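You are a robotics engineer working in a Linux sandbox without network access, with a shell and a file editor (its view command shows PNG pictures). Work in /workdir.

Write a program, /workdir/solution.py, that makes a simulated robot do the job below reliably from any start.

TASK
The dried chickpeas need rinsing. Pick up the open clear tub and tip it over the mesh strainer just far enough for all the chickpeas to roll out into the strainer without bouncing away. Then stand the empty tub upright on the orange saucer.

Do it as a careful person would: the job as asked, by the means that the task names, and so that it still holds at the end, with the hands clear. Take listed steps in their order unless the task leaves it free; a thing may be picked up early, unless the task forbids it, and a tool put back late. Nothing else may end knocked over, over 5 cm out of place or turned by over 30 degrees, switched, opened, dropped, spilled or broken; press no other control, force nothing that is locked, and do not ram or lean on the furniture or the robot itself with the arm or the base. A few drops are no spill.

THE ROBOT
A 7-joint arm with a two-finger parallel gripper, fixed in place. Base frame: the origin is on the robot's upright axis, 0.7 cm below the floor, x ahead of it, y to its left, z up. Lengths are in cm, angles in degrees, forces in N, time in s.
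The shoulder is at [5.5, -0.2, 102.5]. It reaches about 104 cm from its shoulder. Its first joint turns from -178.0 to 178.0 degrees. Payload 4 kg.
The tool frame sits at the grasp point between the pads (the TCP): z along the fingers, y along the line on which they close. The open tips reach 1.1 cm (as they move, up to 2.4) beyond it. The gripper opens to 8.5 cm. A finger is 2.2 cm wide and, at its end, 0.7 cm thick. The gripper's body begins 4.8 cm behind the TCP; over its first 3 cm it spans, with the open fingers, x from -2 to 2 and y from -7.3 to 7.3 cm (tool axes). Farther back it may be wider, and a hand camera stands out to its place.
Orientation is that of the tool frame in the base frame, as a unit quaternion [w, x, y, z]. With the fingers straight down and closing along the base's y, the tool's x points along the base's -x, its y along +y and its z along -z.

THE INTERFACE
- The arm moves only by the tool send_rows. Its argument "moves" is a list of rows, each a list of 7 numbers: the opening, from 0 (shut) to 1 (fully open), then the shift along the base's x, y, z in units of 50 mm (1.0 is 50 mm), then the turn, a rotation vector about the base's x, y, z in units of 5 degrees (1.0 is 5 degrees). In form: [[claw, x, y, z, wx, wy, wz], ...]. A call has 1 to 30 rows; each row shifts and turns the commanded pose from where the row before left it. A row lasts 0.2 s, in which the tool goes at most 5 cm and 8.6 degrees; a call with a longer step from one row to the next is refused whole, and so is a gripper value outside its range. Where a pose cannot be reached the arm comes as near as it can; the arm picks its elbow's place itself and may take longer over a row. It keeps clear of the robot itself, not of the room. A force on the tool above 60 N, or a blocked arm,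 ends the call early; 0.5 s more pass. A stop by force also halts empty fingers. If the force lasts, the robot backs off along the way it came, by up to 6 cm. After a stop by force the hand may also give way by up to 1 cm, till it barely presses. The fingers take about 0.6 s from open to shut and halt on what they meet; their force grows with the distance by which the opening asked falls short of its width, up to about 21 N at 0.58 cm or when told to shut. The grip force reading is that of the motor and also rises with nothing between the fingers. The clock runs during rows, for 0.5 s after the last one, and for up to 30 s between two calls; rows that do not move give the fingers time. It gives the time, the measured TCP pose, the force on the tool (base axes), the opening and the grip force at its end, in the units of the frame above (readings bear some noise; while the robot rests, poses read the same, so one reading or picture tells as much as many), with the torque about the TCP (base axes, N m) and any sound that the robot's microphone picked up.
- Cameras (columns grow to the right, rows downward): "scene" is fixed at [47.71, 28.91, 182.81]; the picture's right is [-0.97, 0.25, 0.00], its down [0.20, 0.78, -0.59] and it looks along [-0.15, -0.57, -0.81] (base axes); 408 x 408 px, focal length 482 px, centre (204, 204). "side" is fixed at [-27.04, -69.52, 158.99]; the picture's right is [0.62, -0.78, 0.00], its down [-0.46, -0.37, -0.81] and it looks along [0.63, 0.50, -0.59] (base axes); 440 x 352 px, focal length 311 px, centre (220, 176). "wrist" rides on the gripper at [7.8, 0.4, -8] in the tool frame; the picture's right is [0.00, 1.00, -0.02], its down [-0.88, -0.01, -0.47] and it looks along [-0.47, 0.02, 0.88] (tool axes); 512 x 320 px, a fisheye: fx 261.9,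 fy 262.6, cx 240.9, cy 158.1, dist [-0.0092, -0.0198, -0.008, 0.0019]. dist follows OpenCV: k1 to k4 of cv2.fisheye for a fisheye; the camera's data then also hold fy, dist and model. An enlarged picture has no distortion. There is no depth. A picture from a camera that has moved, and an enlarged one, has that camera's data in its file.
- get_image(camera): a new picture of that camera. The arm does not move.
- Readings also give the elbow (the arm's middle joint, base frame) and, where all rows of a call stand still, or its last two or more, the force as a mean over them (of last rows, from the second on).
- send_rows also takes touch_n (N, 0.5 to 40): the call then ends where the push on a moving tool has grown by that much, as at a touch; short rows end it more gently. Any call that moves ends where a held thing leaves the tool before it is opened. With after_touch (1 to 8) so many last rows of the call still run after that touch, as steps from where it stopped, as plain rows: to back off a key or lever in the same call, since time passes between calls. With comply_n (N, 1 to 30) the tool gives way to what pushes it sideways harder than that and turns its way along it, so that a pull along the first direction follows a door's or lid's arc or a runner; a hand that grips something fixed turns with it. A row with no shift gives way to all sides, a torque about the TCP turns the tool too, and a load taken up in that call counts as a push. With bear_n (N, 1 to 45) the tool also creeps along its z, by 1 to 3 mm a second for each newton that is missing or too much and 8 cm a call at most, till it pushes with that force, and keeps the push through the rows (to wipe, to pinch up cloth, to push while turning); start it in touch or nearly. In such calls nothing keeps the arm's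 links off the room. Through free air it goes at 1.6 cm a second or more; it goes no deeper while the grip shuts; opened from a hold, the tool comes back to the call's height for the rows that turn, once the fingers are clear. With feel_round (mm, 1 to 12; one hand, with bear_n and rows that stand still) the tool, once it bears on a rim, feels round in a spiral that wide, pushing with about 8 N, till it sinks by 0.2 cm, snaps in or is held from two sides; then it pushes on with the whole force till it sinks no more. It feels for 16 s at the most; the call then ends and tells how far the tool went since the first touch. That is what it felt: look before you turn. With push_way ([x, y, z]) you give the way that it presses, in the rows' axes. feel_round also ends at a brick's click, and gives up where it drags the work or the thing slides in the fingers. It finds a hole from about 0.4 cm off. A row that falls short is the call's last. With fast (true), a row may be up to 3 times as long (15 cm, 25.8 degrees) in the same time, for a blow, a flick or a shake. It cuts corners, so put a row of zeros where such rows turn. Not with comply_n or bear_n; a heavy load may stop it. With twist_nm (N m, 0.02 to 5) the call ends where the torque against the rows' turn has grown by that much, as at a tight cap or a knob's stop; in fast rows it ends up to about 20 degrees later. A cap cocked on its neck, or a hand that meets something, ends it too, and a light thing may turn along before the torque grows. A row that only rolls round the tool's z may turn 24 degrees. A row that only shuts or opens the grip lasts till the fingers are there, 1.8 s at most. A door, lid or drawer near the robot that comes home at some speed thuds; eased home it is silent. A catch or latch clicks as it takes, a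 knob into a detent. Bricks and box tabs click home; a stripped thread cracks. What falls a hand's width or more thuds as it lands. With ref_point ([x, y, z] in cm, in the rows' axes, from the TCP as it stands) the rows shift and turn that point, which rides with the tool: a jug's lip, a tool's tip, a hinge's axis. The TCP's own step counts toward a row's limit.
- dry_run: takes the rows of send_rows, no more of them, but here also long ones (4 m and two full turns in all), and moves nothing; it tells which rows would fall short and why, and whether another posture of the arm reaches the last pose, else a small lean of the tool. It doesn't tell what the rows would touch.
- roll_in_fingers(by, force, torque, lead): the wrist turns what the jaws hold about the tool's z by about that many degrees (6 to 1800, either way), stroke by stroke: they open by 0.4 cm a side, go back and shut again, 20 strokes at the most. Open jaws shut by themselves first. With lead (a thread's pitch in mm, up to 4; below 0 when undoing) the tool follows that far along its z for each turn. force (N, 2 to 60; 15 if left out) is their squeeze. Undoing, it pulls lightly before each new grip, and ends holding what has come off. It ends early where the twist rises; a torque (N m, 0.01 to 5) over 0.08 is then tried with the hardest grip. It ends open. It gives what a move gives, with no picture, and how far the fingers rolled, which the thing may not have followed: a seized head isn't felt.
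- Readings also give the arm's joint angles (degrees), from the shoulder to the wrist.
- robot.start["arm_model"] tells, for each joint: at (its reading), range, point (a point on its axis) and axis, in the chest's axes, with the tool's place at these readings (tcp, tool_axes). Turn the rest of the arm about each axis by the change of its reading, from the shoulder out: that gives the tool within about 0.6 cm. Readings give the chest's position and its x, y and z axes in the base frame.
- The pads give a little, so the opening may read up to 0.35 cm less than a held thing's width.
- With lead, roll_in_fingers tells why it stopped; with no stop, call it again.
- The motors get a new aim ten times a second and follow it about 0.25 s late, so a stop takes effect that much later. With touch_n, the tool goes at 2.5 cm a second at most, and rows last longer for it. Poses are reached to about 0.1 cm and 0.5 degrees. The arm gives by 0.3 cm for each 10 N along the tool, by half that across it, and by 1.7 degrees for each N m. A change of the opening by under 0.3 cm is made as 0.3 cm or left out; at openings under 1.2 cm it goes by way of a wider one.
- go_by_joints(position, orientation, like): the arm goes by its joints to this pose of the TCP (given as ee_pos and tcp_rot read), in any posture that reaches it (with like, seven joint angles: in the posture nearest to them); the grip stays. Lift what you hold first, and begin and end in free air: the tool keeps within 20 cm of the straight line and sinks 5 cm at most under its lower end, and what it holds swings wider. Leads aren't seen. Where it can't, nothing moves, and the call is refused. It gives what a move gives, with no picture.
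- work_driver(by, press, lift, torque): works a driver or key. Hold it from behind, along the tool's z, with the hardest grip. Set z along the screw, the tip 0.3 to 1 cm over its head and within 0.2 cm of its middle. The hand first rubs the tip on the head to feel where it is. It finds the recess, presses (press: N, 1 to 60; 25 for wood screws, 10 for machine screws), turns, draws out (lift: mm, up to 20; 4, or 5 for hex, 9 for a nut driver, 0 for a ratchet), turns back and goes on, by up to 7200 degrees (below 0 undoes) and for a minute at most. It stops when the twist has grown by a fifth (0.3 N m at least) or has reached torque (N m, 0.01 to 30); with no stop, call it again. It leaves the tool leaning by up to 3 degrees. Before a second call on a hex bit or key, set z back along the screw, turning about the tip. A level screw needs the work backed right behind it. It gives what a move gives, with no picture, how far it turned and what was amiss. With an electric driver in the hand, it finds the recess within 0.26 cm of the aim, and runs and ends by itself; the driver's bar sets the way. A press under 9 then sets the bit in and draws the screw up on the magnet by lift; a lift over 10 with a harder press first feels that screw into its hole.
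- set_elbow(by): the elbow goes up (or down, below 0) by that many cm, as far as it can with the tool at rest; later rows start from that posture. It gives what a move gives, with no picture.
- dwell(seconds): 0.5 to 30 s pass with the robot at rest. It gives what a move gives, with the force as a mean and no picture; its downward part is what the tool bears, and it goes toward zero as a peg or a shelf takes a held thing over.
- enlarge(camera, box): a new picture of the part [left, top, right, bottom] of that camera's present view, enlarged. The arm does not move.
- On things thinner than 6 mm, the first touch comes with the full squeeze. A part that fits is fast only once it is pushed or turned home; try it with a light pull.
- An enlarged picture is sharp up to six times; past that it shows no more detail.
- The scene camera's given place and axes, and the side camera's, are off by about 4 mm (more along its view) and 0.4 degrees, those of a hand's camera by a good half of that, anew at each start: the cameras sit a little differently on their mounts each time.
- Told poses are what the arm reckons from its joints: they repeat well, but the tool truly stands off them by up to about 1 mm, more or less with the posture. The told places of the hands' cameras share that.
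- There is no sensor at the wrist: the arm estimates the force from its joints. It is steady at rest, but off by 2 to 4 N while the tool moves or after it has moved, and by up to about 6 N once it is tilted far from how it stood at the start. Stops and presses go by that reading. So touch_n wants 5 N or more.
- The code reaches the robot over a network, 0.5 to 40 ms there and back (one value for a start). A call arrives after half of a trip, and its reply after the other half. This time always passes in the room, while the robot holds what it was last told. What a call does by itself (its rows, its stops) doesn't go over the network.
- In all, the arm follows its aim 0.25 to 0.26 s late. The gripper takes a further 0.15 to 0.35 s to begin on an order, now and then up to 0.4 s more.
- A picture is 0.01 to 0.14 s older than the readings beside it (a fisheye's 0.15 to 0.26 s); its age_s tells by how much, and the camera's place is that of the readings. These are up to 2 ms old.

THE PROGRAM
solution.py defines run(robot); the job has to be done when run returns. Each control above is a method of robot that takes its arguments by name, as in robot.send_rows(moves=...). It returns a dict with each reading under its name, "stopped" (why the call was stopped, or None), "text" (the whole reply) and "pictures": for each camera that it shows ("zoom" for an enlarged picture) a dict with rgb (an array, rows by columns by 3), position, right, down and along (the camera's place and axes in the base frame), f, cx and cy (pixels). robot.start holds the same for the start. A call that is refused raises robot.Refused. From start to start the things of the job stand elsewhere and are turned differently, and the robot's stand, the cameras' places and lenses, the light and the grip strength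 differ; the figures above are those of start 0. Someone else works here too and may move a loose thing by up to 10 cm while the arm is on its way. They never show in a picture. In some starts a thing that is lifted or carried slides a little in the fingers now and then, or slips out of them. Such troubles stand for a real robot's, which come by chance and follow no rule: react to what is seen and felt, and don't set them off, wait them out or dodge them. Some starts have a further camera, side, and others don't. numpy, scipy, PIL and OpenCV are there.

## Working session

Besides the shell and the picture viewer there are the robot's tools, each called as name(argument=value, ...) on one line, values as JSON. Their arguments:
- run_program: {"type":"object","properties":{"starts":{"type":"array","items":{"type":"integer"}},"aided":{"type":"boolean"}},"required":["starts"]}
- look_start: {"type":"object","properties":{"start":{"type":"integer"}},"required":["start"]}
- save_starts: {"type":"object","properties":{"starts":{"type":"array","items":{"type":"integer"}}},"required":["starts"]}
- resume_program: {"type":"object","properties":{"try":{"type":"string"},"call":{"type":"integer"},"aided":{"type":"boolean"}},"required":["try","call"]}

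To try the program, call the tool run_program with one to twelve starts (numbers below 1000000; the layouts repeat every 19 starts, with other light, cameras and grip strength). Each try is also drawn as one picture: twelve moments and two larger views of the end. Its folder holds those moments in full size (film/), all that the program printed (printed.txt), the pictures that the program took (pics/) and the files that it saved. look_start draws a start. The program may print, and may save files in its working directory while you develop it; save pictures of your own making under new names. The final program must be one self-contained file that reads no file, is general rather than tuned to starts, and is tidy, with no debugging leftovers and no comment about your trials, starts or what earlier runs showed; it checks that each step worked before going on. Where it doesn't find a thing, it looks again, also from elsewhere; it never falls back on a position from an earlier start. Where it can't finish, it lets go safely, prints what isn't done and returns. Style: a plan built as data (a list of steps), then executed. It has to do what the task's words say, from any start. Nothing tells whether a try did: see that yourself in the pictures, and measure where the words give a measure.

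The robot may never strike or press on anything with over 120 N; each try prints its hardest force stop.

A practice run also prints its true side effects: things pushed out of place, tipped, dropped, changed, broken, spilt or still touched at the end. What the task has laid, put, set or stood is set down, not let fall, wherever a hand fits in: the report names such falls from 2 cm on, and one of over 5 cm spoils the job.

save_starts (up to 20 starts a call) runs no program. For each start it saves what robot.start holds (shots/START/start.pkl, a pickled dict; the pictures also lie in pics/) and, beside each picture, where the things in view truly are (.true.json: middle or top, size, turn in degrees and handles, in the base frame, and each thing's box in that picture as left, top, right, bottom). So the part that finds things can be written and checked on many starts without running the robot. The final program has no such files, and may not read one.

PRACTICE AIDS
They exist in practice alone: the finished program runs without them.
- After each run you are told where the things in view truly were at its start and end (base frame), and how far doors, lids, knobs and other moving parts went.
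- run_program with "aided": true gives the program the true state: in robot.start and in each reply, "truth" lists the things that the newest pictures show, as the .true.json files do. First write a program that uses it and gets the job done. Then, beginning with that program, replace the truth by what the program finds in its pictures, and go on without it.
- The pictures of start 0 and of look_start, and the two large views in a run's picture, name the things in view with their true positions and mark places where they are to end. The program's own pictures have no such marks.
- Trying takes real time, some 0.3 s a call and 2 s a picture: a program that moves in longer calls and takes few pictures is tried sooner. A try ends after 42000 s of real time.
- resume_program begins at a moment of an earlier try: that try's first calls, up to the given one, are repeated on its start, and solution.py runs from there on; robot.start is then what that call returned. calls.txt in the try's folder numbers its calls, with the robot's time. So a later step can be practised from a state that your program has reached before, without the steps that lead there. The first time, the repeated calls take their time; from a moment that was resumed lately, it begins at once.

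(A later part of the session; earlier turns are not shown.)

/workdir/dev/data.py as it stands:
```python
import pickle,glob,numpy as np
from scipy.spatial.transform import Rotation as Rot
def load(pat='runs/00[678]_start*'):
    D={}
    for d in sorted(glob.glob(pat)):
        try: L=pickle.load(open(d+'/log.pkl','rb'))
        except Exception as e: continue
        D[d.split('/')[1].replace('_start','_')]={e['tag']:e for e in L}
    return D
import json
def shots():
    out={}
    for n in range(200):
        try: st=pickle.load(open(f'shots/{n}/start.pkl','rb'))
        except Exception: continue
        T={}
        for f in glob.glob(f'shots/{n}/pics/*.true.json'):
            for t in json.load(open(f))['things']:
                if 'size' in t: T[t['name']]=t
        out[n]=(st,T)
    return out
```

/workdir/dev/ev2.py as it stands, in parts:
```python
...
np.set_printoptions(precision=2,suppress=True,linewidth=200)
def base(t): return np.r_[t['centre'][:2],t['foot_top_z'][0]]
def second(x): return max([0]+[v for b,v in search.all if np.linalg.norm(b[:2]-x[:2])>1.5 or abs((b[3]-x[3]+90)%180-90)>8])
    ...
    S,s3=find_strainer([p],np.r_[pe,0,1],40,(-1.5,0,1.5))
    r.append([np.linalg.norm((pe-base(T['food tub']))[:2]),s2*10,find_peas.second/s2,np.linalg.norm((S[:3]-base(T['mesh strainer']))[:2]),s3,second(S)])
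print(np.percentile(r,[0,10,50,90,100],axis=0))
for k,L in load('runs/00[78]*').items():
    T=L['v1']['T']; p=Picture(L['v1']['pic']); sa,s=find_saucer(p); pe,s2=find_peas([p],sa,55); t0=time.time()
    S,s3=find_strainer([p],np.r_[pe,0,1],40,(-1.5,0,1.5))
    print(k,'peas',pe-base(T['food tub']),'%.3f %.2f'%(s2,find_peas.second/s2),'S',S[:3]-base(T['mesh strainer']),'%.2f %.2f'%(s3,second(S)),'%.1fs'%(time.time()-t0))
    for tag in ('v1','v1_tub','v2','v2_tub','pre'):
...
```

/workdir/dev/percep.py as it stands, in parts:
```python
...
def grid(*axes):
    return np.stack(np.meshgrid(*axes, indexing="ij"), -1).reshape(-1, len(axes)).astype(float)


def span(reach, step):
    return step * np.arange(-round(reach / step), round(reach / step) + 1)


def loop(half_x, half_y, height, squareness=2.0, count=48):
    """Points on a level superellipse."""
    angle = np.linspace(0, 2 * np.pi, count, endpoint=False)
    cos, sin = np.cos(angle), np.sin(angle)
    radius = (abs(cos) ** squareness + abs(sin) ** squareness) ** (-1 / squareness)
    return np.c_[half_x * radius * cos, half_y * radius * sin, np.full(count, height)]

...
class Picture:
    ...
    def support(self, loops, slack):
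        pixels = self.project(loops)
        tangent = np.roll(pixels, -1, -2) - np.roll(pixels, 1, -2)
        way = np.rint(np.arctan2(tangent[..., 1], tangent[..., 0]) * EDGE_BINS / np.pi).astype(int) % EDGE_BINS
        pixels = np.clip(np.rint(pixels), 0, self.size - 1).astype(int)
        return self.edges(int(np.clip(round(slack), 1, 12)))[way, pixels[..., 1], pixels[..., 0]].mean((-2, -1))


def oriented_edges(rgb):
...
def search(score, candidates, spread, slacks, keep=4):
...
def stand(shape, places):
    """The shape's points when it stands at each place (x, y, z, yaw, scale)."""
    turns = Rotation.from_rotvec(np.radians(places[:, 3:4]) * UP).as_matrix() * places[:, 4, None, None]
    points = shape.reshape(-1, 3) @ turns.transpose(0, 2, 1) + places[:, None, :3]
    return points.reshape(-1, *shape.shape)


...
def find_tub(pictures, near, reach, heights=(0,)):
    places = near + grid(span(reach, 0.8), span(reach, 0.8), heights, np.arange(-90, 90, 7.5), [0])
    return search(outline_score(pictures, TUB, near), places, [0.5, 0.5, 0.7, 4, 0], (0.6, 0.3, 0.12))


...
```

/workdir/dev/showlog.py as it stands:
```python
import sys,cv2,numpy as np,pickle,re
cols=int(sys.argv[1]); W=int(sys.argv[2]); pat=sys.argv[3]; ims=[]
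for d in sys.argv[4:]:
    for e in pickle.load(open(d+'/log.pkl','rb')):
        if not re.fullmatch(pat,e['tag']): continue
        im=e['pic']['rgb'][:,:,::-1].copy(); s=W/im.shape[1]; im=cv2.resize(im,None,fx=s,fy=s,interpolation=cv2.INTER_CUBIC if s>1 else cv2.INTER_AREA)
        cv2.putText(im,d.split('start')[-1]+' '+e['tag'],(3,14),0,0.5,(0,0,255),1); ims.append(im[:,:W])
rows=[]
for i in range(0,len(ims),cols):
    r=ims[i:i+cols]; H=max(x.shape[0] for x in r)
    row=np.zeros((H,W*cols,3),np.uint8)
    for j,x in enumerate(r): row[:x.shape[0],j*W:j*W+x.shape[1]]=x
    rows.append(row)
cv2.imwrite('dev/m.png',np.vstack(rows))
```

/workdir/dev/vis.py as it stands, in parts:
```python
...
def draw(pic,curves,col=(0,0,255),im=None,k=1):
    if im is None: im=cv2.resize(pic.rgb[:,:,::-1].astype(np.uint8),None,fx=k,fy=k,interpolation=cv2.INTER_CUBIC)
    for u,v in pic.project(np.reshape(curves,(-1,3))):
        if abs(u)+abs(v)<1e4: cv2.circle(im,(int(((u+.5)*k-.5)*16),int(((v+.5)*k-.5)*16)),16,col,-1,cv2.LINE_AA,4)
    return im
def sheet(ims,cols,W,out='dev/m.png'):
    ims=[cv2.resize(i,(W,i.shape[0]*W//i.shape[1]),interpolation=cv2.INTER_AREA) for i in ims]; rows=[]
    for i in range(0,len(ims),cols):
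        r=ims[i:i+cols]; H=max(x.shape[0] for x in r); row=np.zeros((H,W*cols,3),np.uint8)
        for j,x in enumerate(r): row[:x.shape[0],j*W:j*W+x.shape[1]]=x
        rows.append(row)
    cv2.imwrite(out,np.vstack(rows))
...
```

```bash
cd /workdir && cat > dev/ev3.py <<'E'
import sys,time; sys.path.insert(0,'dev')
from data import *; from percep import *; import vis
np.set_printoptions(precision=2,suppress=True,linewidth=200)
def base(t): return np.r_[t['centre'][:2],t['foot_top_z'][0]]
def second(x): return max([0]+[v for b,v in search.all if np.linalg.norm(b[:3]-x[:3])>.8])
FINE=np.array([loop(7.15, 5.35, 6.1, 4.9,96), loop(6.5, 4.85, 0.2, 4.9,96)])
def moved(P,X):
    M=Rotation.from_rotvec(np.radians(X[:,3:])).as_matrix()
    return ((P.reshape(-1,3)+X[:,None,:3])@M.transpose(0,2,1)).reshape(-1,*P.shape)
ims=[]; res={}
for k,L in load('runs/00[78]*').items():
    if 'lift' not in L: continue
    T=L['pre']['T']; x,s=find_tub([Picture(L['pre']['pic'])],np.r_[base(T['food tub']),0,1],1)
    e=L['at']; R=Rot.from_quat(e['q']).as_matrix(); P0=(stand(FINE,x[None])[0]-e['p'])@R; c0=((x[:3]+3.1*UP-e['p'])@R)[None]
    ref=None; print(k)
    for tag in ('lift','turned','p35','p95','back35','back0','over7','over2'):
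        if tag not in L: continue
        e=L[tag]; p=Picture(e['pic']); R=Rot.from_quat(e['q']).as_matrix()
        sc=lambda X,sl: p.support(moved(P0,X)@R.T+e['p'],sl*20)-.01*((X/[1.5,.4,1e3,3,6,3])**2).sum(1)
        X,s=search(sc,grid(span(2,.4),[0],np.arange(-.6,4.6,.3),[0],span(15,3),[0]),[.25,.15,.25,1.5,2,1.5],(.3,.15,.1))
        true=(np.array(e['T']['food tub']['centre'])-e['p'])@R; err=moved(c0,X[None])[0,0]-true
        if ref is None: ref=err; t0=true; print('   abs err',err)
        res.setdefault(tag,[]).append([*abs(err-ref),s,s-second(X)])
        if abs(err-ref).max()>.35: print('  ',tag,X,'true',true-t0,'err',err-ref,'%.2f %.2f'%(s,second(X))); ims.append(vis.draw(p,moved(P0,X[None])@R.T+e['p']))
for t,r in res.items(): print(t,np.median(r,0),np.max(r,0)[:3],np.min(r,0)[3:])
if ims: vis.sheet(ims[:16],4,500)
E
python3 dev/ev3.py
```

```text
007_0
   abs err [-0.02  0.11  0.13]
007_1
   abs err [-0.35  0.2   0.68]
   turned [ 0.13  0.06  0.98 -0.6  -0.15  0.01] true [-0.1  -0.07  0.93] err [ 0.12 -0.16 -0.9 ] 0.57 0.00
   p35 [ 0.13  0.07  1.   -0.13 -0.71 -0.09] true [-0.14 -0.17  0.96] err [ 0.13 -0.07 -0.97] 0.59 0.00
   p95 [ 0.3   0.04  0.92 -0.07 -0.7  -0.96] true [-0.09 -0.16  0.81] err [ 0.14 -0.11 -0.9 ] 0.51 0.43
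   back35 [ 0.19  0.04  0.95 -0.26 -0.28 -0.29] true [-0.12 -0.18  0.85] err [ 0.16 -0.08 -0.89] 0.63 0.00
   back0 [ 0.29  0.    2.93 -0.63 -0.46 -0.86] true [-0.05 -0.04  2.93] err [ 0.1  -0.22 -0.95] 0.66 0.00
   over7 [ 0.25  0.04  3.01  0.08 -0.41 -0.71] true [-0.1  -0.05  2.94] err [ 0.14 -0.23 -0.96] 0.68 0.00
   over2 [ 0.23 -0.05  2.94 -1.08 -0.75 -0.94] true [ 0.01 -0.16  2.52] err [-0.05 -0.12 -0.47] 0.69 0.00
007_3
   abs err [ 0.04  0.06 -0.37]
007_7
   abs err [ 0.01 -0.18 -0.47]
008_10
   abs err [ 0.24 -0.08 -0.23]
008_11
   abs err [0.05 0.16 0.42]
   p95 [ 0.03  0.06  0.85 -0.76  2.16 -0.05] true [ 0.1  -0.07  0.75] err [-0.22 -0.14 -0.46] 0.54 0.00
   back35 [-0.03  0.16  1.41 -0.89  2.83 -0.72] true [0.03 0.04 1.38] err [-0.08 -0.13 -0.53] 0.64 0.00
008_12
   abs err [ 0.28  0.14 -0.26]
   over7 [ 0.06  0.04  0.57 -1.05 -0.94  0.25] true [ 0.03 -0.05 -0.01] err [-0.2   0.03  0.43] 0.51 0.00
008_13
   abs err [-0.35  0.01  0.16]
   p95 [-0.01  0.21  0.56 -0.82 -1.21 -0.54] true [0.04 0.07 0.03] err [-0.23  0.12  0.35] 0.44 0.00
   back0 [-0.08  0.19  0.67 -0.32 -1.41  0.04] true [0.01 0.   0.01] err [-0.21  0.14  0.42] 0.52 0.00
   over7 [-0.02  0.21  0.67 -0.59 -1.44 -0.46] true [0.02 0.03 0.01] err [-0.21  0.14  0.46] 0.58 0.00
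   over2 [-0.03  0.25  0.67  0.03 -1.04  0.1 ] true [-0.03  0.11 -0.01] err [-0.1   0.08  0.41] 0.60 0.00
008_14
   abs err [-0.29  0.01  0.29]
008_15
   abs err [ 0.37 -0.13 -0.78]
008_16
   abs err [ 0.24 -0.05 -0.7 ]
008_2
   abs err [-0.55  0.19 -0.08]
   p95 [ 0.09  0.05  2.1  -0.41 -0.76 -0.52] true [-0.3  -0.13  1.73] err [ 0.36  0.08 -0.1 ] 0.52 0.42
   over7 [ 0.62  0.11  2.53  0.02 -1.4  -0.37] true [0.05 0.52 4.59] err [ 0.51 -0.54 -2.57] 0.49 0.44
   over2 [  0.11  -0.35   2.92   4.38 -10.14  -1.37] true [-0.01 -0.91  1.24] err [-0.73  0.12  0.48] 0.47 0.00
008_4
   abs err [-0.06  0.23 -0.03]
008_6
   abs err [ 0.32 -0.24 -0.29]
008_8
   abs err [-0.23 -0.05  0.08]
   over7 [ 0.02 -0.2   2.14 -0.7  -2.04 -0.82] true [-0.01 -0.01  1.33] err [-0.19  0.05  0.53] 0.63 0.00
   over2 [-0.05 -0.14  2.1  -0.84 -1.55 -0.52] true [0.05 0.04 1.32] err [-0.25  0.07  0.52] 0.68 0.00
008_9
   abs err [-0.15  0.03 -0.38]
lift [0.   0.   0.   0.57 0.56] [0. 0. 0.] [0.5  0.07]
turned [0.08 0.04 0.1  0.58 0.58] [0.25 0.19 0.9 ] [0.52 0.12]
p35 [0.09 0.05 0.12 0.55 0.54] [0.25 0.28 0.97] [0.49 0.14]
p95 [0.15 0.09 0.1  0.49 0.07] [0.36 0.16 0.9 ] [0.43 0.  ]
back35 [0.11 0.06 0.13 0.61 0.61] [0.27 0.21 0.89] [0.55 0.55]
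back0 [0.06 0.05 0.15 0.6  0.6 ] [0.21 0.22 0.95] [0.52 0.52]
over7 [0.04 0.05 0.22 0.62 0.62] [0.51 0.54 2.57] [0.49 0.05]
over2 [0.06 0.07 0.12 0.65 0.65] [0.73 0.16 0.52] [0.47 0.09]
```

View /workdir/dev/m.png

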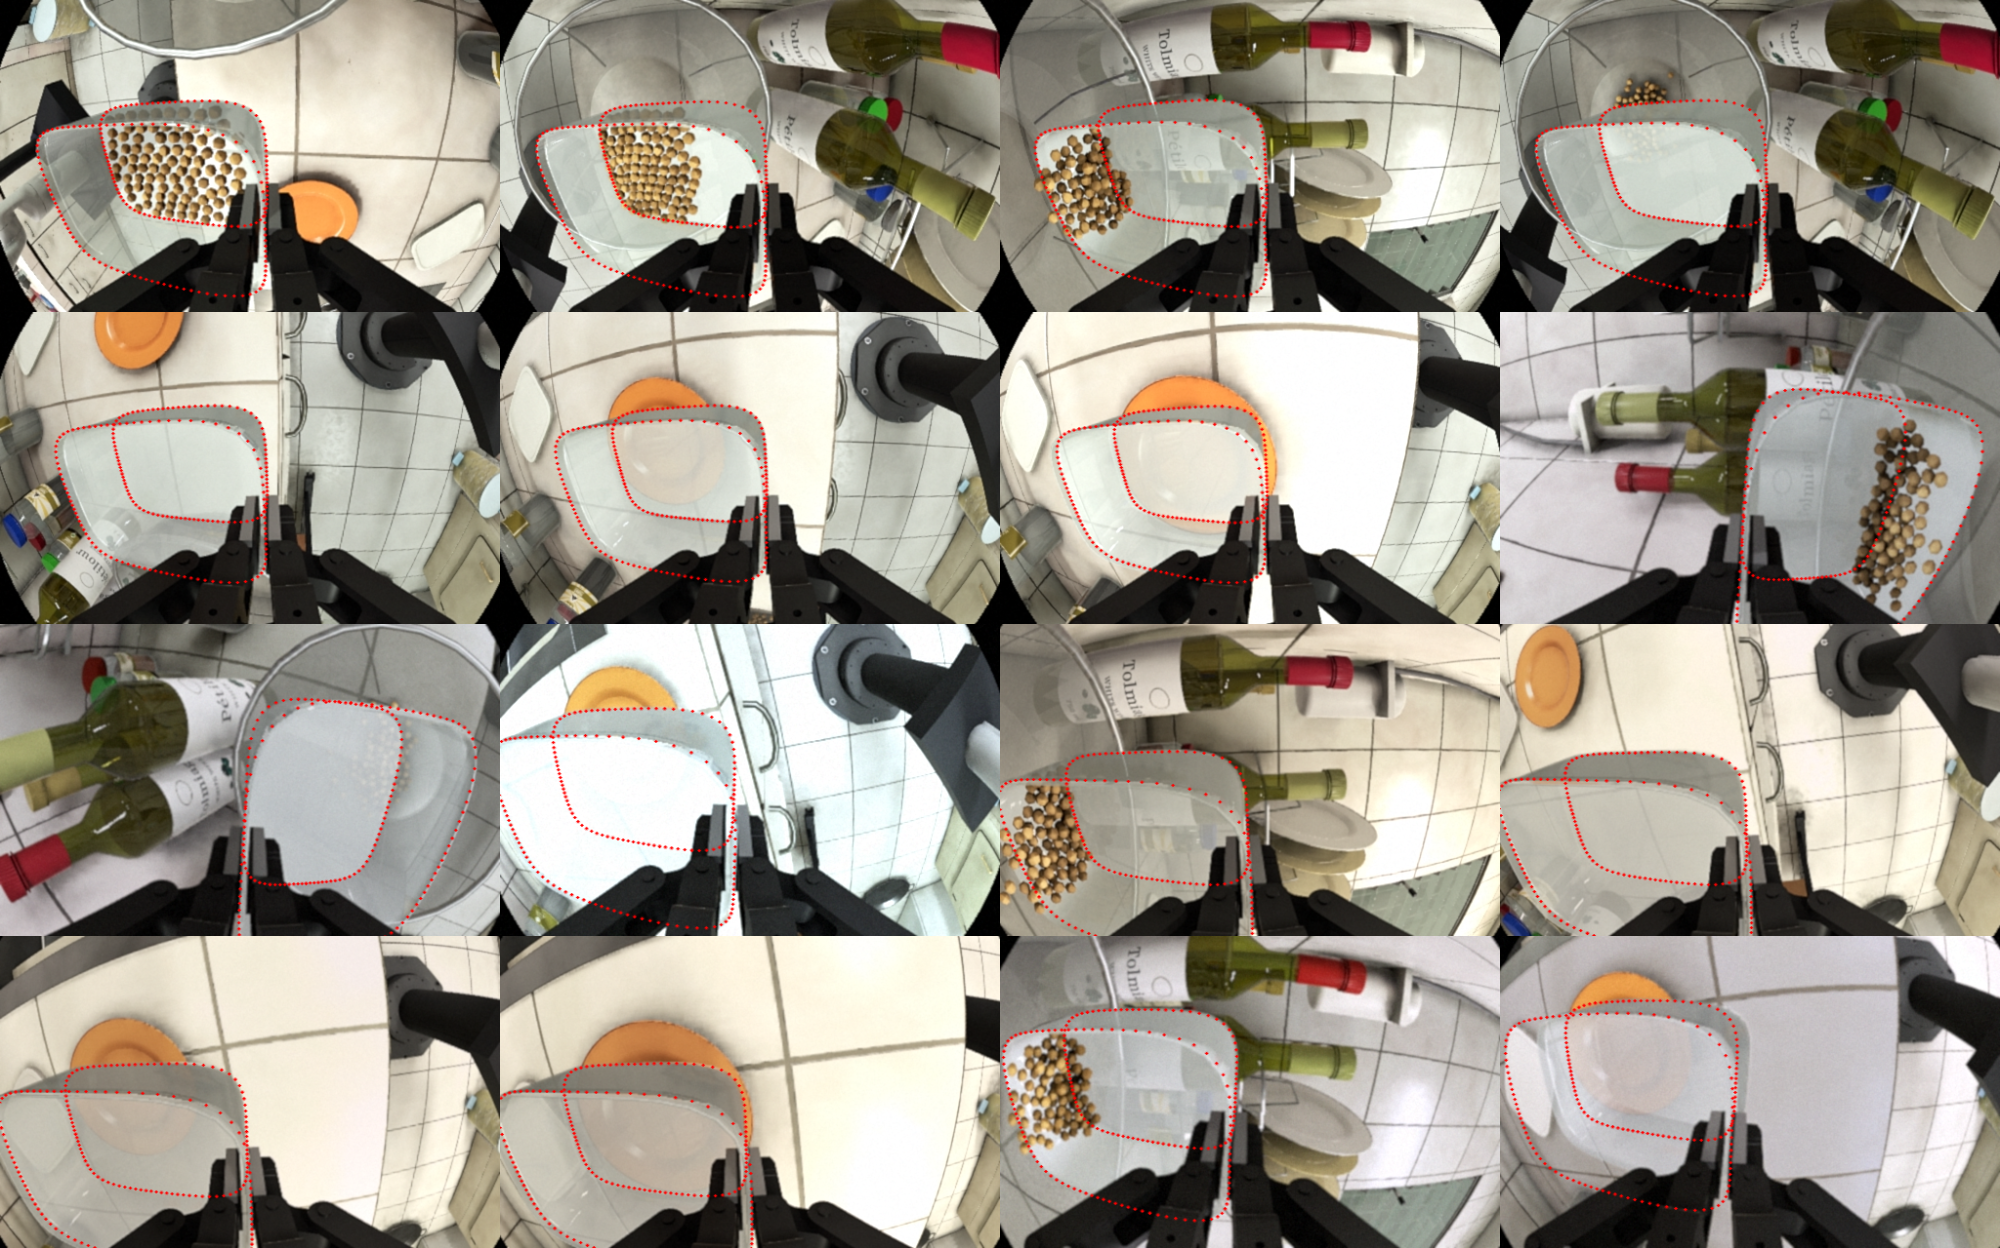

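```bash
cd /workdir && cut -c1-230 runs/008_start2/log.txt | tail -42; for i in 007_start0 007_start1 008_start8 008_start10 008_start11 008_start15; do echo $i; grep TUB runs/$i/log.txt | awk '{print $2, $(NF-2),$(NF-1),$NF}' | tr '\n' ';' | cut -c100-700; echo; done
```

```text
t 13.6 go [ 40.2 -32.6  98.3] err 0.02 None [-8.3, 26.8, 51.1, 93.3, -22.1, 64.6, -86.8] [25.11, -3.6, 139.8] [0.0, -0.4, -0.2] 8.53 0.0 None
TUB pre [43.9, -39.2, 89.8] -61.0 0 in hand [ 0.  -6.6  9.2]
t 15.6 go [ 40.2 -32.6  98.3] err 0.09 None [-8.2, 26.9, 51.3, 93.2, -22.2, 64.6, -87.5] [25.2, -3.51, 139.79] [0.3, -0.4, -0.9] 2.95 0.1 None
t 18.9 go [ 40.6 -33.3  91.3] err 0.09 None [-11.6, 32.5, 47.3, 99.0, -27.7, 54.7, -82.6] [28.41, -5.4, 137.71] [0.1, -1.0, 1.3] 2.95 0.0 None
TUB at [43.9, -39.2, 89.8] -61.0 0 in hand [ 0.  -6.7  2.1]
t 20.7 go [ 40.6 -33.3  91.3] err 0.06 None [-11.6, 32.1, 47.3, 99.4, -27.8, 54.1, -82.3] [28.1, -5.29, 137.89] [0.6, -0.8, 0.5] 0.41 26.0 None
TUB shut [43.9, -39.2, 89.8] -61.0 0 in hand [ 0.  -6.6  2.3]
t 22.3 go [ 40.6 -33.3  94.3] err 0.04 None [-10.7, 30.3, 48.7, 95.9, -25.3, 59.4, -84.1] [27.09, -4.8, 138.6] [0.4, -0.9, -3.0] 0.41 26.0 None
TUB lift [44.0, -39.2, 92.7] -61.0 1 in hand [-0.  -6.6  2.3]
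t 31.4 go [ 45.6 -40.7 106.3] err 0.21 None [-41.9, 43.4, 12.3, 39.5, -8.0, 103.6, 94.8] [27.19, -19.8, 132.99] [-0.9, -0.9, -1.9] 0.41 25.4 None
TUB turned [40.5, -36.1, 103.7] 135.0 1 in hand [-0.2 -6.7  3.3]
DRY -25 every row is in reach
DRY -35 every row is in reach
t 34.9 go [ 64.3 -24.2 113.3] err 0.04 None [-7.9, 25.4, 14.2, 65.4, 6.7, 63.5, 63.1] [23.92, -3.0, 140.4] [-0.3, 1.1, -0.5] 0.41 25.6 None
TUB p35 [61.1, -21.3, 107.1] 135.0 36 in hand [-0.2 -6.7  3.3]
t 38.9 go [ 63.1 -23.  107.1] err 0.18 None [38.7, 29.1, 64.3, 109.8, 42.8, 5.8, 13.7] [23.0, 12.41, 139.01] [-1.9, 2.4, -2.0] 0.41 25.7 None
t 42.6 go [ 61.9 -21.8 109.2] err 0.15 None [50.3, 75.6, 96.7, 128.0, 11.5, -33.4, 4.9] [33.12, 30.67, 112.31] [-4.6, 1.5, -2.9] 0.41 25.6 None
TUB p95 [64.3, -24.7, 102.4] -40.0 95 in hand [-0.3 -6.8  4. ]
t 46.2 go [ 61.1 -21.  109.2] err 0.12 None [50.6, 83.0, 97.5, 129.8, 4.8, -35.2, 3.9] [33.49, 31.6, 106.89] [-3.8, 3.7, -1.2] 0.41 25.9 None
TUB 100 [64.1, -24.4, 102.7] -46.0 100 in hand [-0.3 -6.7  4. ]
t 48.9 go [ 60.6 -20.6 109.1] err 0.05 None [51.2, 86.9, 97.7, 130.9, 1.1, -35.5, 3.1] [33.3, 32.0, 104.11] [-3.8, 2.6, -1.1] 0.41 25.4 None
TUB 103 [63.8, -24.2, 102.9] -45.0 103 in hand [-0.3 -6.8  4. ]
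t 51.9 go [ 60.2 -20.1 109. ] err 0.05 None [51.7, 91.6, 97.8, 131.4, -3.3, -34.6, 2.0] [32.98, 32.19, 100.72] [-3.8, 2.6, -0.2] 0.41 26.2 None
TUB 106 [63.6, -23.9, 103.1] -44.0 106 in hand [-0.3 -6.7  4. ]
t 54.9 go [ 59.8 -19.7 108.9] err 0.10 None [52.0, 97.0, 97.8, 131.6, -8.3, -33.5, 0.8] [32.68, 32.12, 96.7] [-3.1, 1.9, -0.7] 0.41 25.5 None
TUB 109 [63.5, -23.7, 103.2] -44.0 109 in hand [-0.3 -6.8  4. ]
t 59.8 go [ 64.3 -24.2 113.3] err 0.04 None [-10.2, 25.3, 10.1, 65.2, 9.2, 63.8, 61.4] [23.69, -3.72, 140.51] [-0.5, 0.5, -0.8] 0.41 26.0 None
TUB back35 [61.5, -21.7, 106.1] 135.0 35 in hand [-0.2 -6.7  4.5]
t 62.6 go [ 45.6 -40.7 106.3] err 0.11 None [-43.8, 43.1, 7.1, 39.7, -4.8, 103.2, 93.6] [26.39, -20.29, 133.09] [1.3, 0.1, 0.4] 0.41 25.3 None
t 70.0 go [ 37.6 -29.9 106.3] err 0.06 None [-7.6, 15.4, 45.8, 89.8, -10.6, 73.4, -98.5] [17.41, -2.31, 142.9] [0.6, -0.5, 0.0] 0.41 25.9 None
TUB back0 [41.0, -36.2, 101.5] -63.0 1 in hand [-0.1 -6.6  5.6]
t 72.8 go [ 31.3 -48.9 100. ] err 0.08 None [-38.9, 34.2, 42.6, 75.5, -24.8, 73.1, -71.4] [24.2, -15.61, 137.0] [0.1, 0.5, 0.0] 0.41 25.8 None
TUB over7 [34.4, -54.9, 93.8] -63.0 7 in hand [ 0.  -6.1  6.9]
t 74.2 go [ 33.6 -53.4  95. ] err 0.31 None [-43.2, 42.8, 40.1, 68.4, -28.8, 71.8, -71.0] [26.61, -20.31, 133.11] [-0.9, 2.6, 4.0] 0.43 25.8 None
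TUB over2 [37.2, -60.4, 92.6] -63.0 19 in hand [-0.  -7.5  3.5]
t 76.8 go [ 34.8 -55.7  96.5] err 0.21 None [-45.5, 45.9, 39.7, 60.0, -29.3, 76.8, -73.0] [26.91, -22.22, 131.5] [-0.5, 1.4, 0.2] 0.43 25.8 None
TUB set [38.2, -62.3, 92.1] -63.0 8 in hand [-0.  -7.1  5. ]
t 78.6 go [ 34.7 -55.6  96.3] err 0.05 None [-45.5, 46.2, 39.8, 59.4, -29.1, 77.4, -73.3] [26.99, -22.3, 131.29] [-0.5, 0.6, 0.3] 2.6 0.0 None
TUB open [38.0, -61.9, 91.4] -64.0 3 in hand [-0.  -6.6  5.5]
t 80.2 go [ 34.5 -55.1 101.2] err 0.03 None [-46.2, 44.0, 40.3, 53.8, -27.9, 84.3, -75.0] [25.98, -21.8, 132.38] [1.5, 0.4, -1.3] 2.6 0.1 None
t 81.8 go [ 30.8 -48.  108.3] err 0.04 None [-39.9, 30.9, 43.1, 64.8, -21.8, 85.9, -74.6] [22.39, -14.57, 138.41] [0.5, 0.5, -0.5] 8.53 0.0 None
TUB end [38.0, -61.9, 91.4] -64.0 3 in hand [ -0.1 -13.8  18.3]
007_start0

007_start1

008_start8
 2.2];lift 0.1 -6.7 2.3];turned 0. -6.7 2.7];p35 -6.7 3. ];p95 -6.7 3. ];100 -6.7 3. ];103 -6.7 3. ];106 -6.7 3. ];109 -6.7 3. ];back35 [-0. -6.7 3.1];back0 0.1 -6.7 3.6];over7 0.1 -6.7 3.6];over2 0.1 -6.7 3.6];set 0.1 -6.7 3.5];open 0.1 -6.8 3.6];end 0.1 -14. 16.4];

008_start10
0.1 6.8 2.1];lift [0.1 6.8 2.4];turned [0.1 6.6 2.8];p35 [0.1 6.6 3.4];p95 [-0.1 6.7 3.5];100 [-0. 6.7 3.4];103 [-0. 6.7 3.5];106 [-0.1 6.6 3.4];109 [-0.1 6.7 3.5];back35 [0.1 6.6 3.4];back0 [0.2 6.8 3.3];over7 [0.1 6.8 3.4];over2 [0.2 6.8 3.4];set [0.2 6.8 3.3];open [0.1 7. 3.3];end 14.2 16. ];

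008_start11
];lift [-0. 5. 1.9];turned [0. 5. 2.];p35 [0. 5. 2.1];p95 [0.1 4.9 2.6];100 [0.1 5. 2.6];103 [0. 4.9 2.6];106 [0. 5. 2.6];109 [0. 5. 2.6];back35 [0. 5. 3.3];back0 [0. 5. 3.3];over7 [0. 5. 3.3];over2 [0. 4.9 3.3];set [0. 5. 3.3];open [0.1 5. 3.4];end 0.1 12.4 16.1];

008_start15
-0. -6.6 2.1];lift 0. -6.6 2.2];turned 0.2 -6.7 3.2];p35 0.2 -6.8 4.3];p95 0.2 -6.8 4.1];100 0.2 -6.8 4.1];103 0.2 -6.8 4.1];106 0.3 -6.8 4.1];109 -6.8 4. ];back35 0.2 -6.9 4.3];back0 0.1 -6.7 5.3];over7 0.1 -6.6 5.3];over2 0.1 -6.7 4.6];set 0.1 -6.7 4.5];open 0.2 -6.7 4.5];end 0.3 -14.1 17.1];
grep: runs/007_start0/log.txt: No such file or directory
grep: runs/007_start1/log.txt: No such file or directory
```

```bash
cd /workdir && python3 dev/showlog.py 3 660 'back0|over7|over2|over_s|set|open' runs/008_start2
```

```text
(no output)
```

View /workdir/dev/m.png

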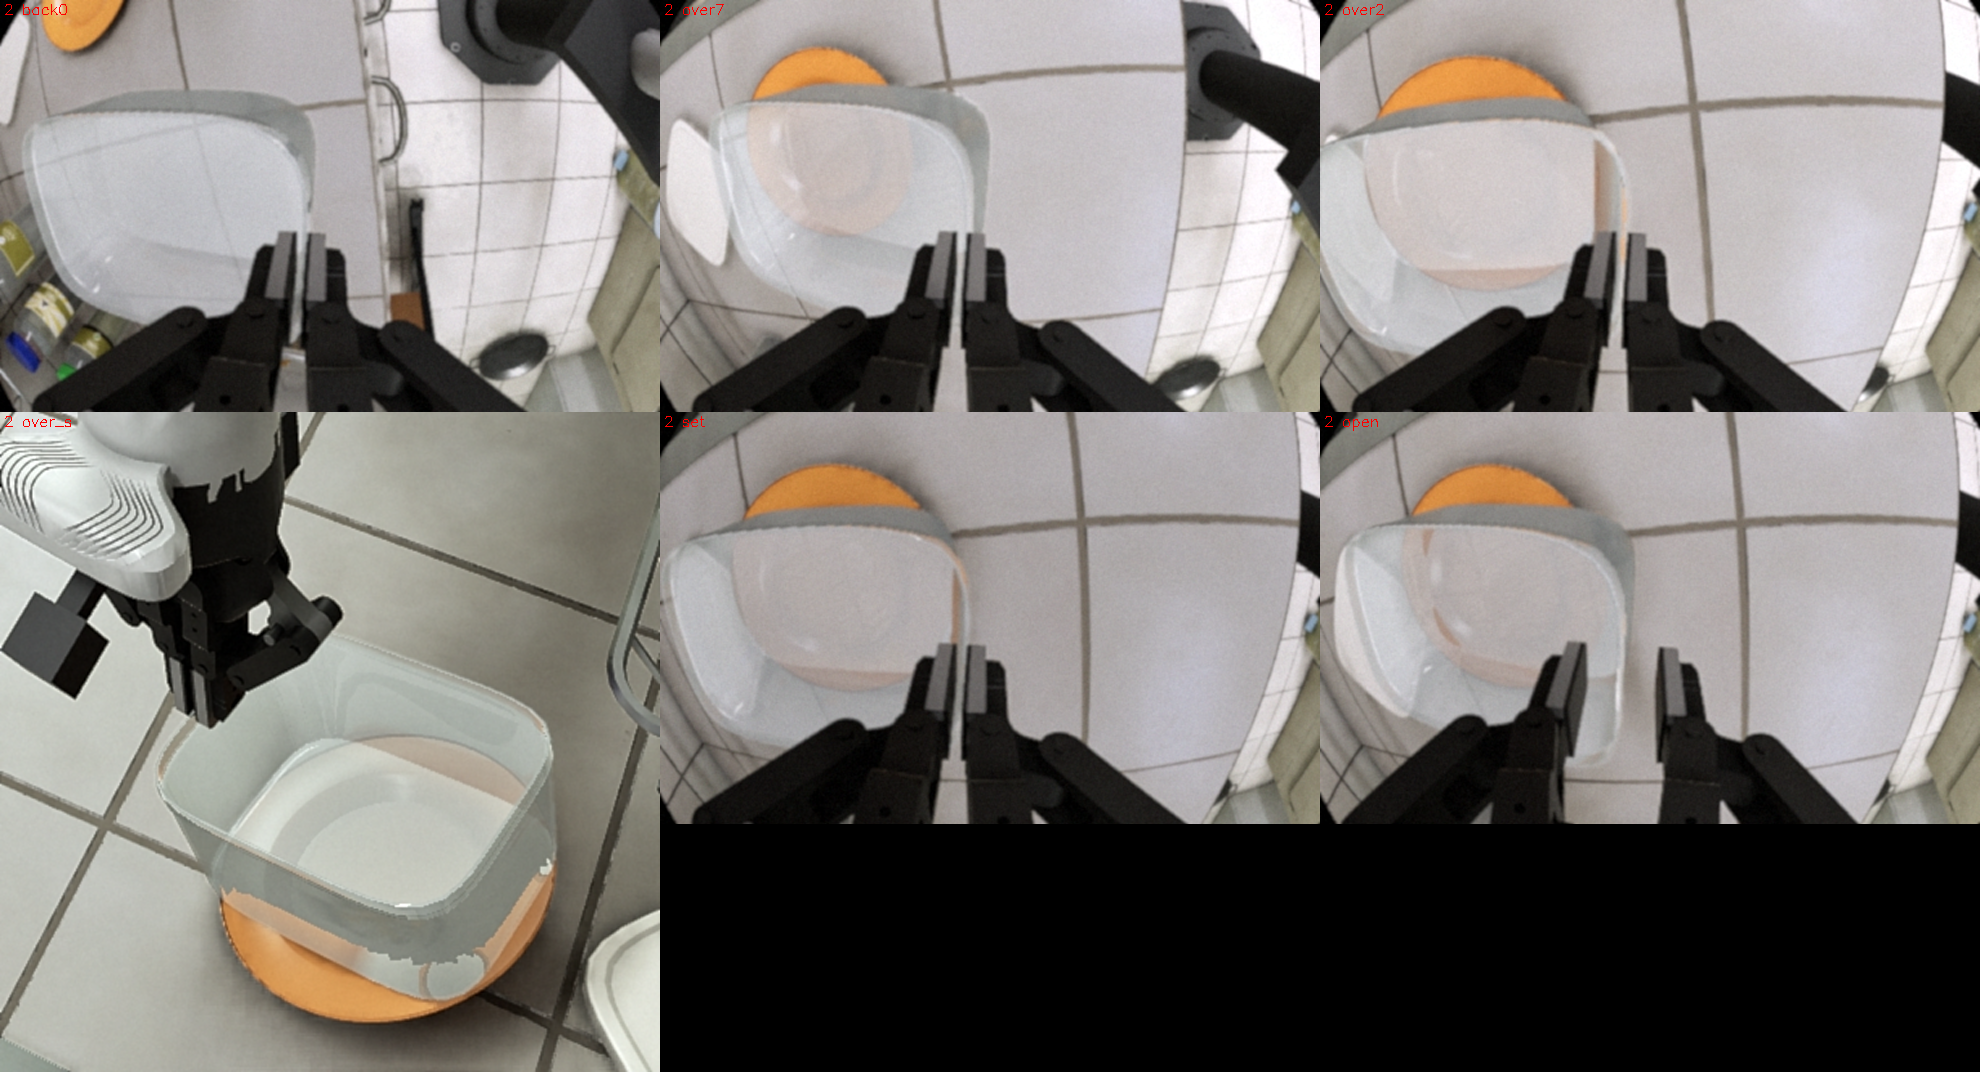

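```bash
cd /workdir && cat > dev/ev4.py <<'E'
import sys,time; sys.path.insert(0,'dev')
from data import *; from percep import *; import vis
np.set_printoptions(precision=2,suppress=True,linewidth=200)
def base(t): return np.r_[t['centre'][:2],t['foot_top_z'][0]]
def moved(P,X):
    M=Rotation.from_rotvec(np.radians(X[:,3:])).as_matrix()
    return ((P.reshape(-1,3)+X[:,None,:3])@M.transpose(0,2,1)).reshape(-1,*P.shape)
def model(ls,n=64): return np.array([loop(7.3*k,5.45*k,z,4.9,n) for k,z in ls])
D=load('runs/00[78]*'); items=[]
for k,L in D.items():
    if 'lift' not in L: continue
    T=L['shut']['T']['food tub']; x=np.r_[base(T),T['yaw'],1]; e0=L['shut']; R0=Rot.from_quat(e0['q']).as_matrix()
    for tag in ('pre','lift','turned','p35','back35','back0','over7','over2'):
        if tag not in L or (k=='008_2' and 'over' in tag): continue
        e=L[tag]; R=Rot.from_quat(e['q']).as_matrix(); c0=(x[:3]+3.1*UP-e0['p'])@R0; true=(np.array(e['T']['food tub']['centre'])-e['p'])@R
        items.append(dict(k=k,tag=tag,p=Picture(e['pic']),x=x,p0=e0['p'],R0=R0,R=R,pos=e['p'],c0=c0,true=true))
def pts(it,M,X): return moved((stand(M,it['x'][None])[0]-it['p0'])@it['R0'],X)@it['R'].T+it['pos']
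def fit(M,slacks=(.15,.1),w=.01):
    E={};S=[]
    for it in items:
        X0=np.r_[it['true']-it['c0'],0,0,0]
        sc=lambda X,sl: it['p'].support(pts(it,M,X),sl*20)-w*((X/[1.5,.4,1e3,3,6,3])**2).sum(1)
        it['X'],s=search(sc,X0+grid(span(.4,.4),[0],span(1,.25),[0],[0],[0]),[.15,.15,.15,1,1,1],slacks,keep=2)
        E.setdefault(it['k'],[]).append(moved(it['c0'][None],it['X'][None])[0,0]-it['true']); S.append(s)
    r=np.vstack([np.array(e)-np.mean(e,0) for e in E.values()]); m=np.array([np.mean(e,0) for e in E.values()])
    print('within std',r.std(0),'max',abs(r).max(0),'| between mean',m.mean(0),'std',m.std(0),'score %.2f %.2f'%(np.mean(S),np.min(S)),flush=True)
def profile():
    ks=np.arange(.84,1.06,.008); zs=np.r_[np.arange(6.8,4.9,-.06),np.arange(1,-.7,-.06)]
    M=model([(k,z) for z in zs for k in ks],48); acc=0
    for it in items:
        p=it['p']; P=pts(it,M,it['X'][None])[0][:,None]; old=p._edges.get(1); p._edges[1]=p._edges[0]; acc=acc+p.support(P,1); del p._edges[1]
    a=acc.reshape(len(zs),len(ks))/len(items)
    from scipy.ndimage import maximum_filter
    for i,j in np.argwhere((a==maximum_filter(a,3))&(a>.27)): print('peak k %.3f z %.2f v %.3f'%(ks[j],zs[i],a[i,j]))
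    return cv2.applyColorMap(cv2.resize(((a-a.min())/np.ptp(a)*255).astype(np.uint8),None,fx=10,fy=10,interpolation=0),cv2.COLORMAP_JET)
if __name__=='__main__':
    fit(model([(.98,6.1),(.89,.2)])); a=profile()
    fit(model([(1,6.2),(.965,6.2),(1,5.75),(.9,0),(.885,.25)]),(.15,.05)); b=profile()
    cv2.imwrite('dev/m.png',np.hstack([a,b]))
E
time python3 dev/ev4.py; python3 -c "
import pickle; print(pickle.load(open('shots/0/start.pkl','rb'))['arm_model']['range'])"
```

```text
[[-175.0, 175.0], [-126.0, 126.0], [-175.0, 175.0], [2.0, 145.0], [-175.0, 175.0], [-117.0, 117.0], [-175.0, 175.0]]bash:  2745 Killed                     python3 dev/ev4.py

real	0m50.412s
user	0m33.188s
sys	0m7.706s
```

View /workdir/dev/m.png

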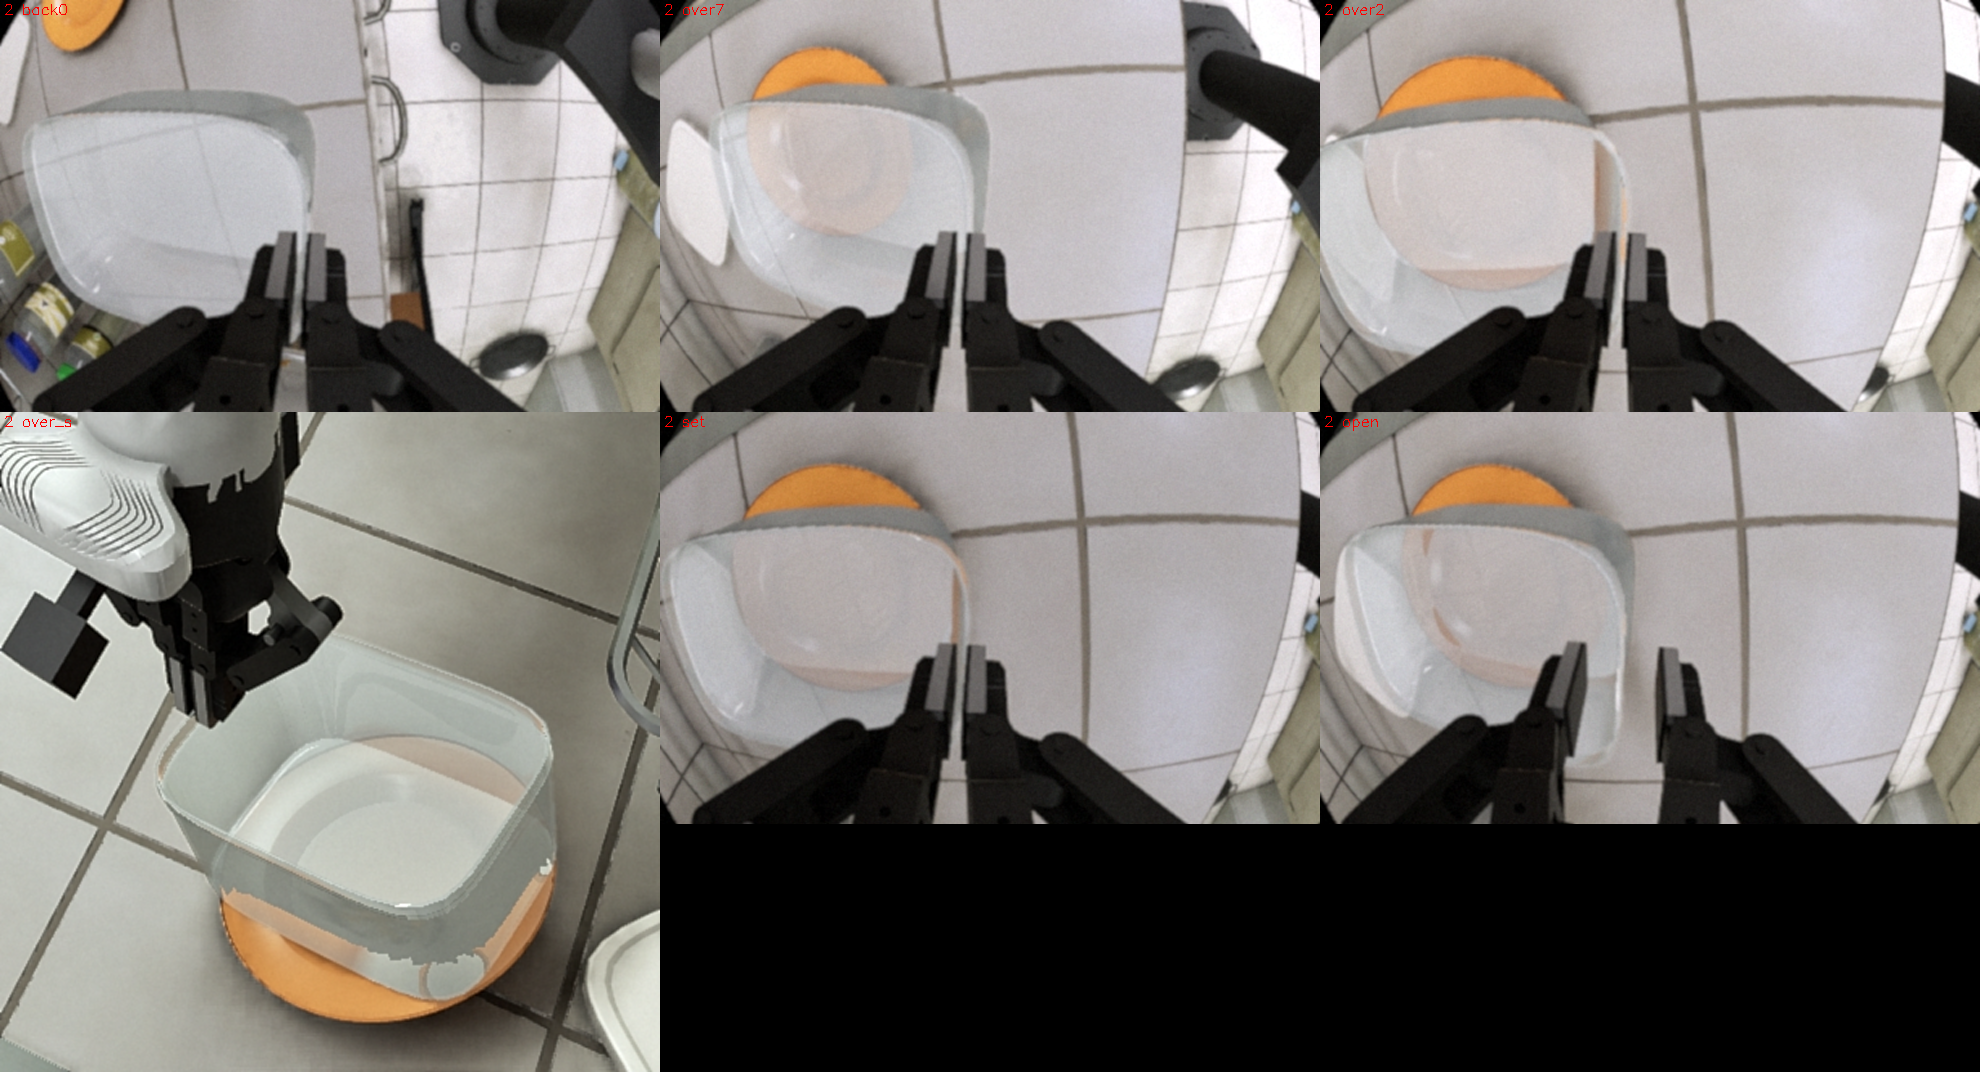

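```bash
cd /workdir && free -m | head -2 && python3 - <<'E'
s=open('dev/ev4.py').read()
s=s.replace("S.append(s)\n","S.append(s); it['p']._edges={}\n").replace("def pts(","del D\ndef pts(")
s=s.replace("old=p._edges.get(1); p._edges[1]=p._edges[0]; acc=acc+p.support(P,1); del p._edges[1]","p._edges={1:oriented_edges(p.rgb)}; acc=acc+p.support(P,1); p._edges={}")
open('dev/ev4.py','w').write(s)
E
time python3 dev/ev4.py
```

```text
               total        used        free      shared  buff/cache   available
Mem:            3984         307        3743          13         114        3677
within std [0.07 0.07 0.16] max [0.21 0.21 0.81] | between mean [-0.04  0.02 -0.19] std [0.22 0.11 0.24] score 0.61 0.49
peak k 0.984 z 6.14 v 0.417
peak k 0.952 z 5.60 v 0.293
peak k 0.976 z 5.48 v 0.316
peak k 0.912 z 0.82 v 0.283
peak k 0.888 z 0.16 v 0.458
within std [0.07 0.08 0.16] max [0.25 0.36 0.7 ] | between mean [-0.11  0.   -0.11] std [0.22 0.11 0.26] score 0.47 0.36
peak k 0.968 z 6.26 v 0.333
peak k 1.000 z 6.14 v 0.405
peak k 0.960 z 5.60 v 0.308
peak k 0.992 z 5.48 v 0.308
peak k 0.920 z 0.76 v 0.294
peak k 0.848 z 0.40 v 0.278
peak k 0.896 z 0.10 v 0.465
peak k 0.872 z -0.50 v 0.278
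real	1m59.037s
user	2m20.671s
sys	0m3.295s
```

```bash
cd /workdir && cat > dev/ev4b.py <<'E'
import sys; sys.path.insert(0,'dev')
from ev4 import *
fit(model([(.995,6.14),(.895,.12)]))
fit(model([(.995,6.14),(.895,.12)]),(.15,.05))
fit(model([(.985,6.14),(.89,.15)]),(.15,.05))
E
python3 dev/ev4b.py
```

```text
within std [0.07 0.07 0.15] max [0.25 0.22 0.77] | between mean [-0.12  0.01 -0.11] std [0.22 0.11 0.26] score 0.60 0.49
within std [0.07 0.07 0.15] max [0.28 0.22 0.73] | between mean [-0.11 -0.   -0.13] std [0.22 0.1  0.25] score 0.56 0.43
within std [0.07 0.07 0.14] max [0.28 0.2  0.76] | between mean [-0.05  0.01 -0.19] std [0.22 0.11 0.26] score 0.57 0.43
```

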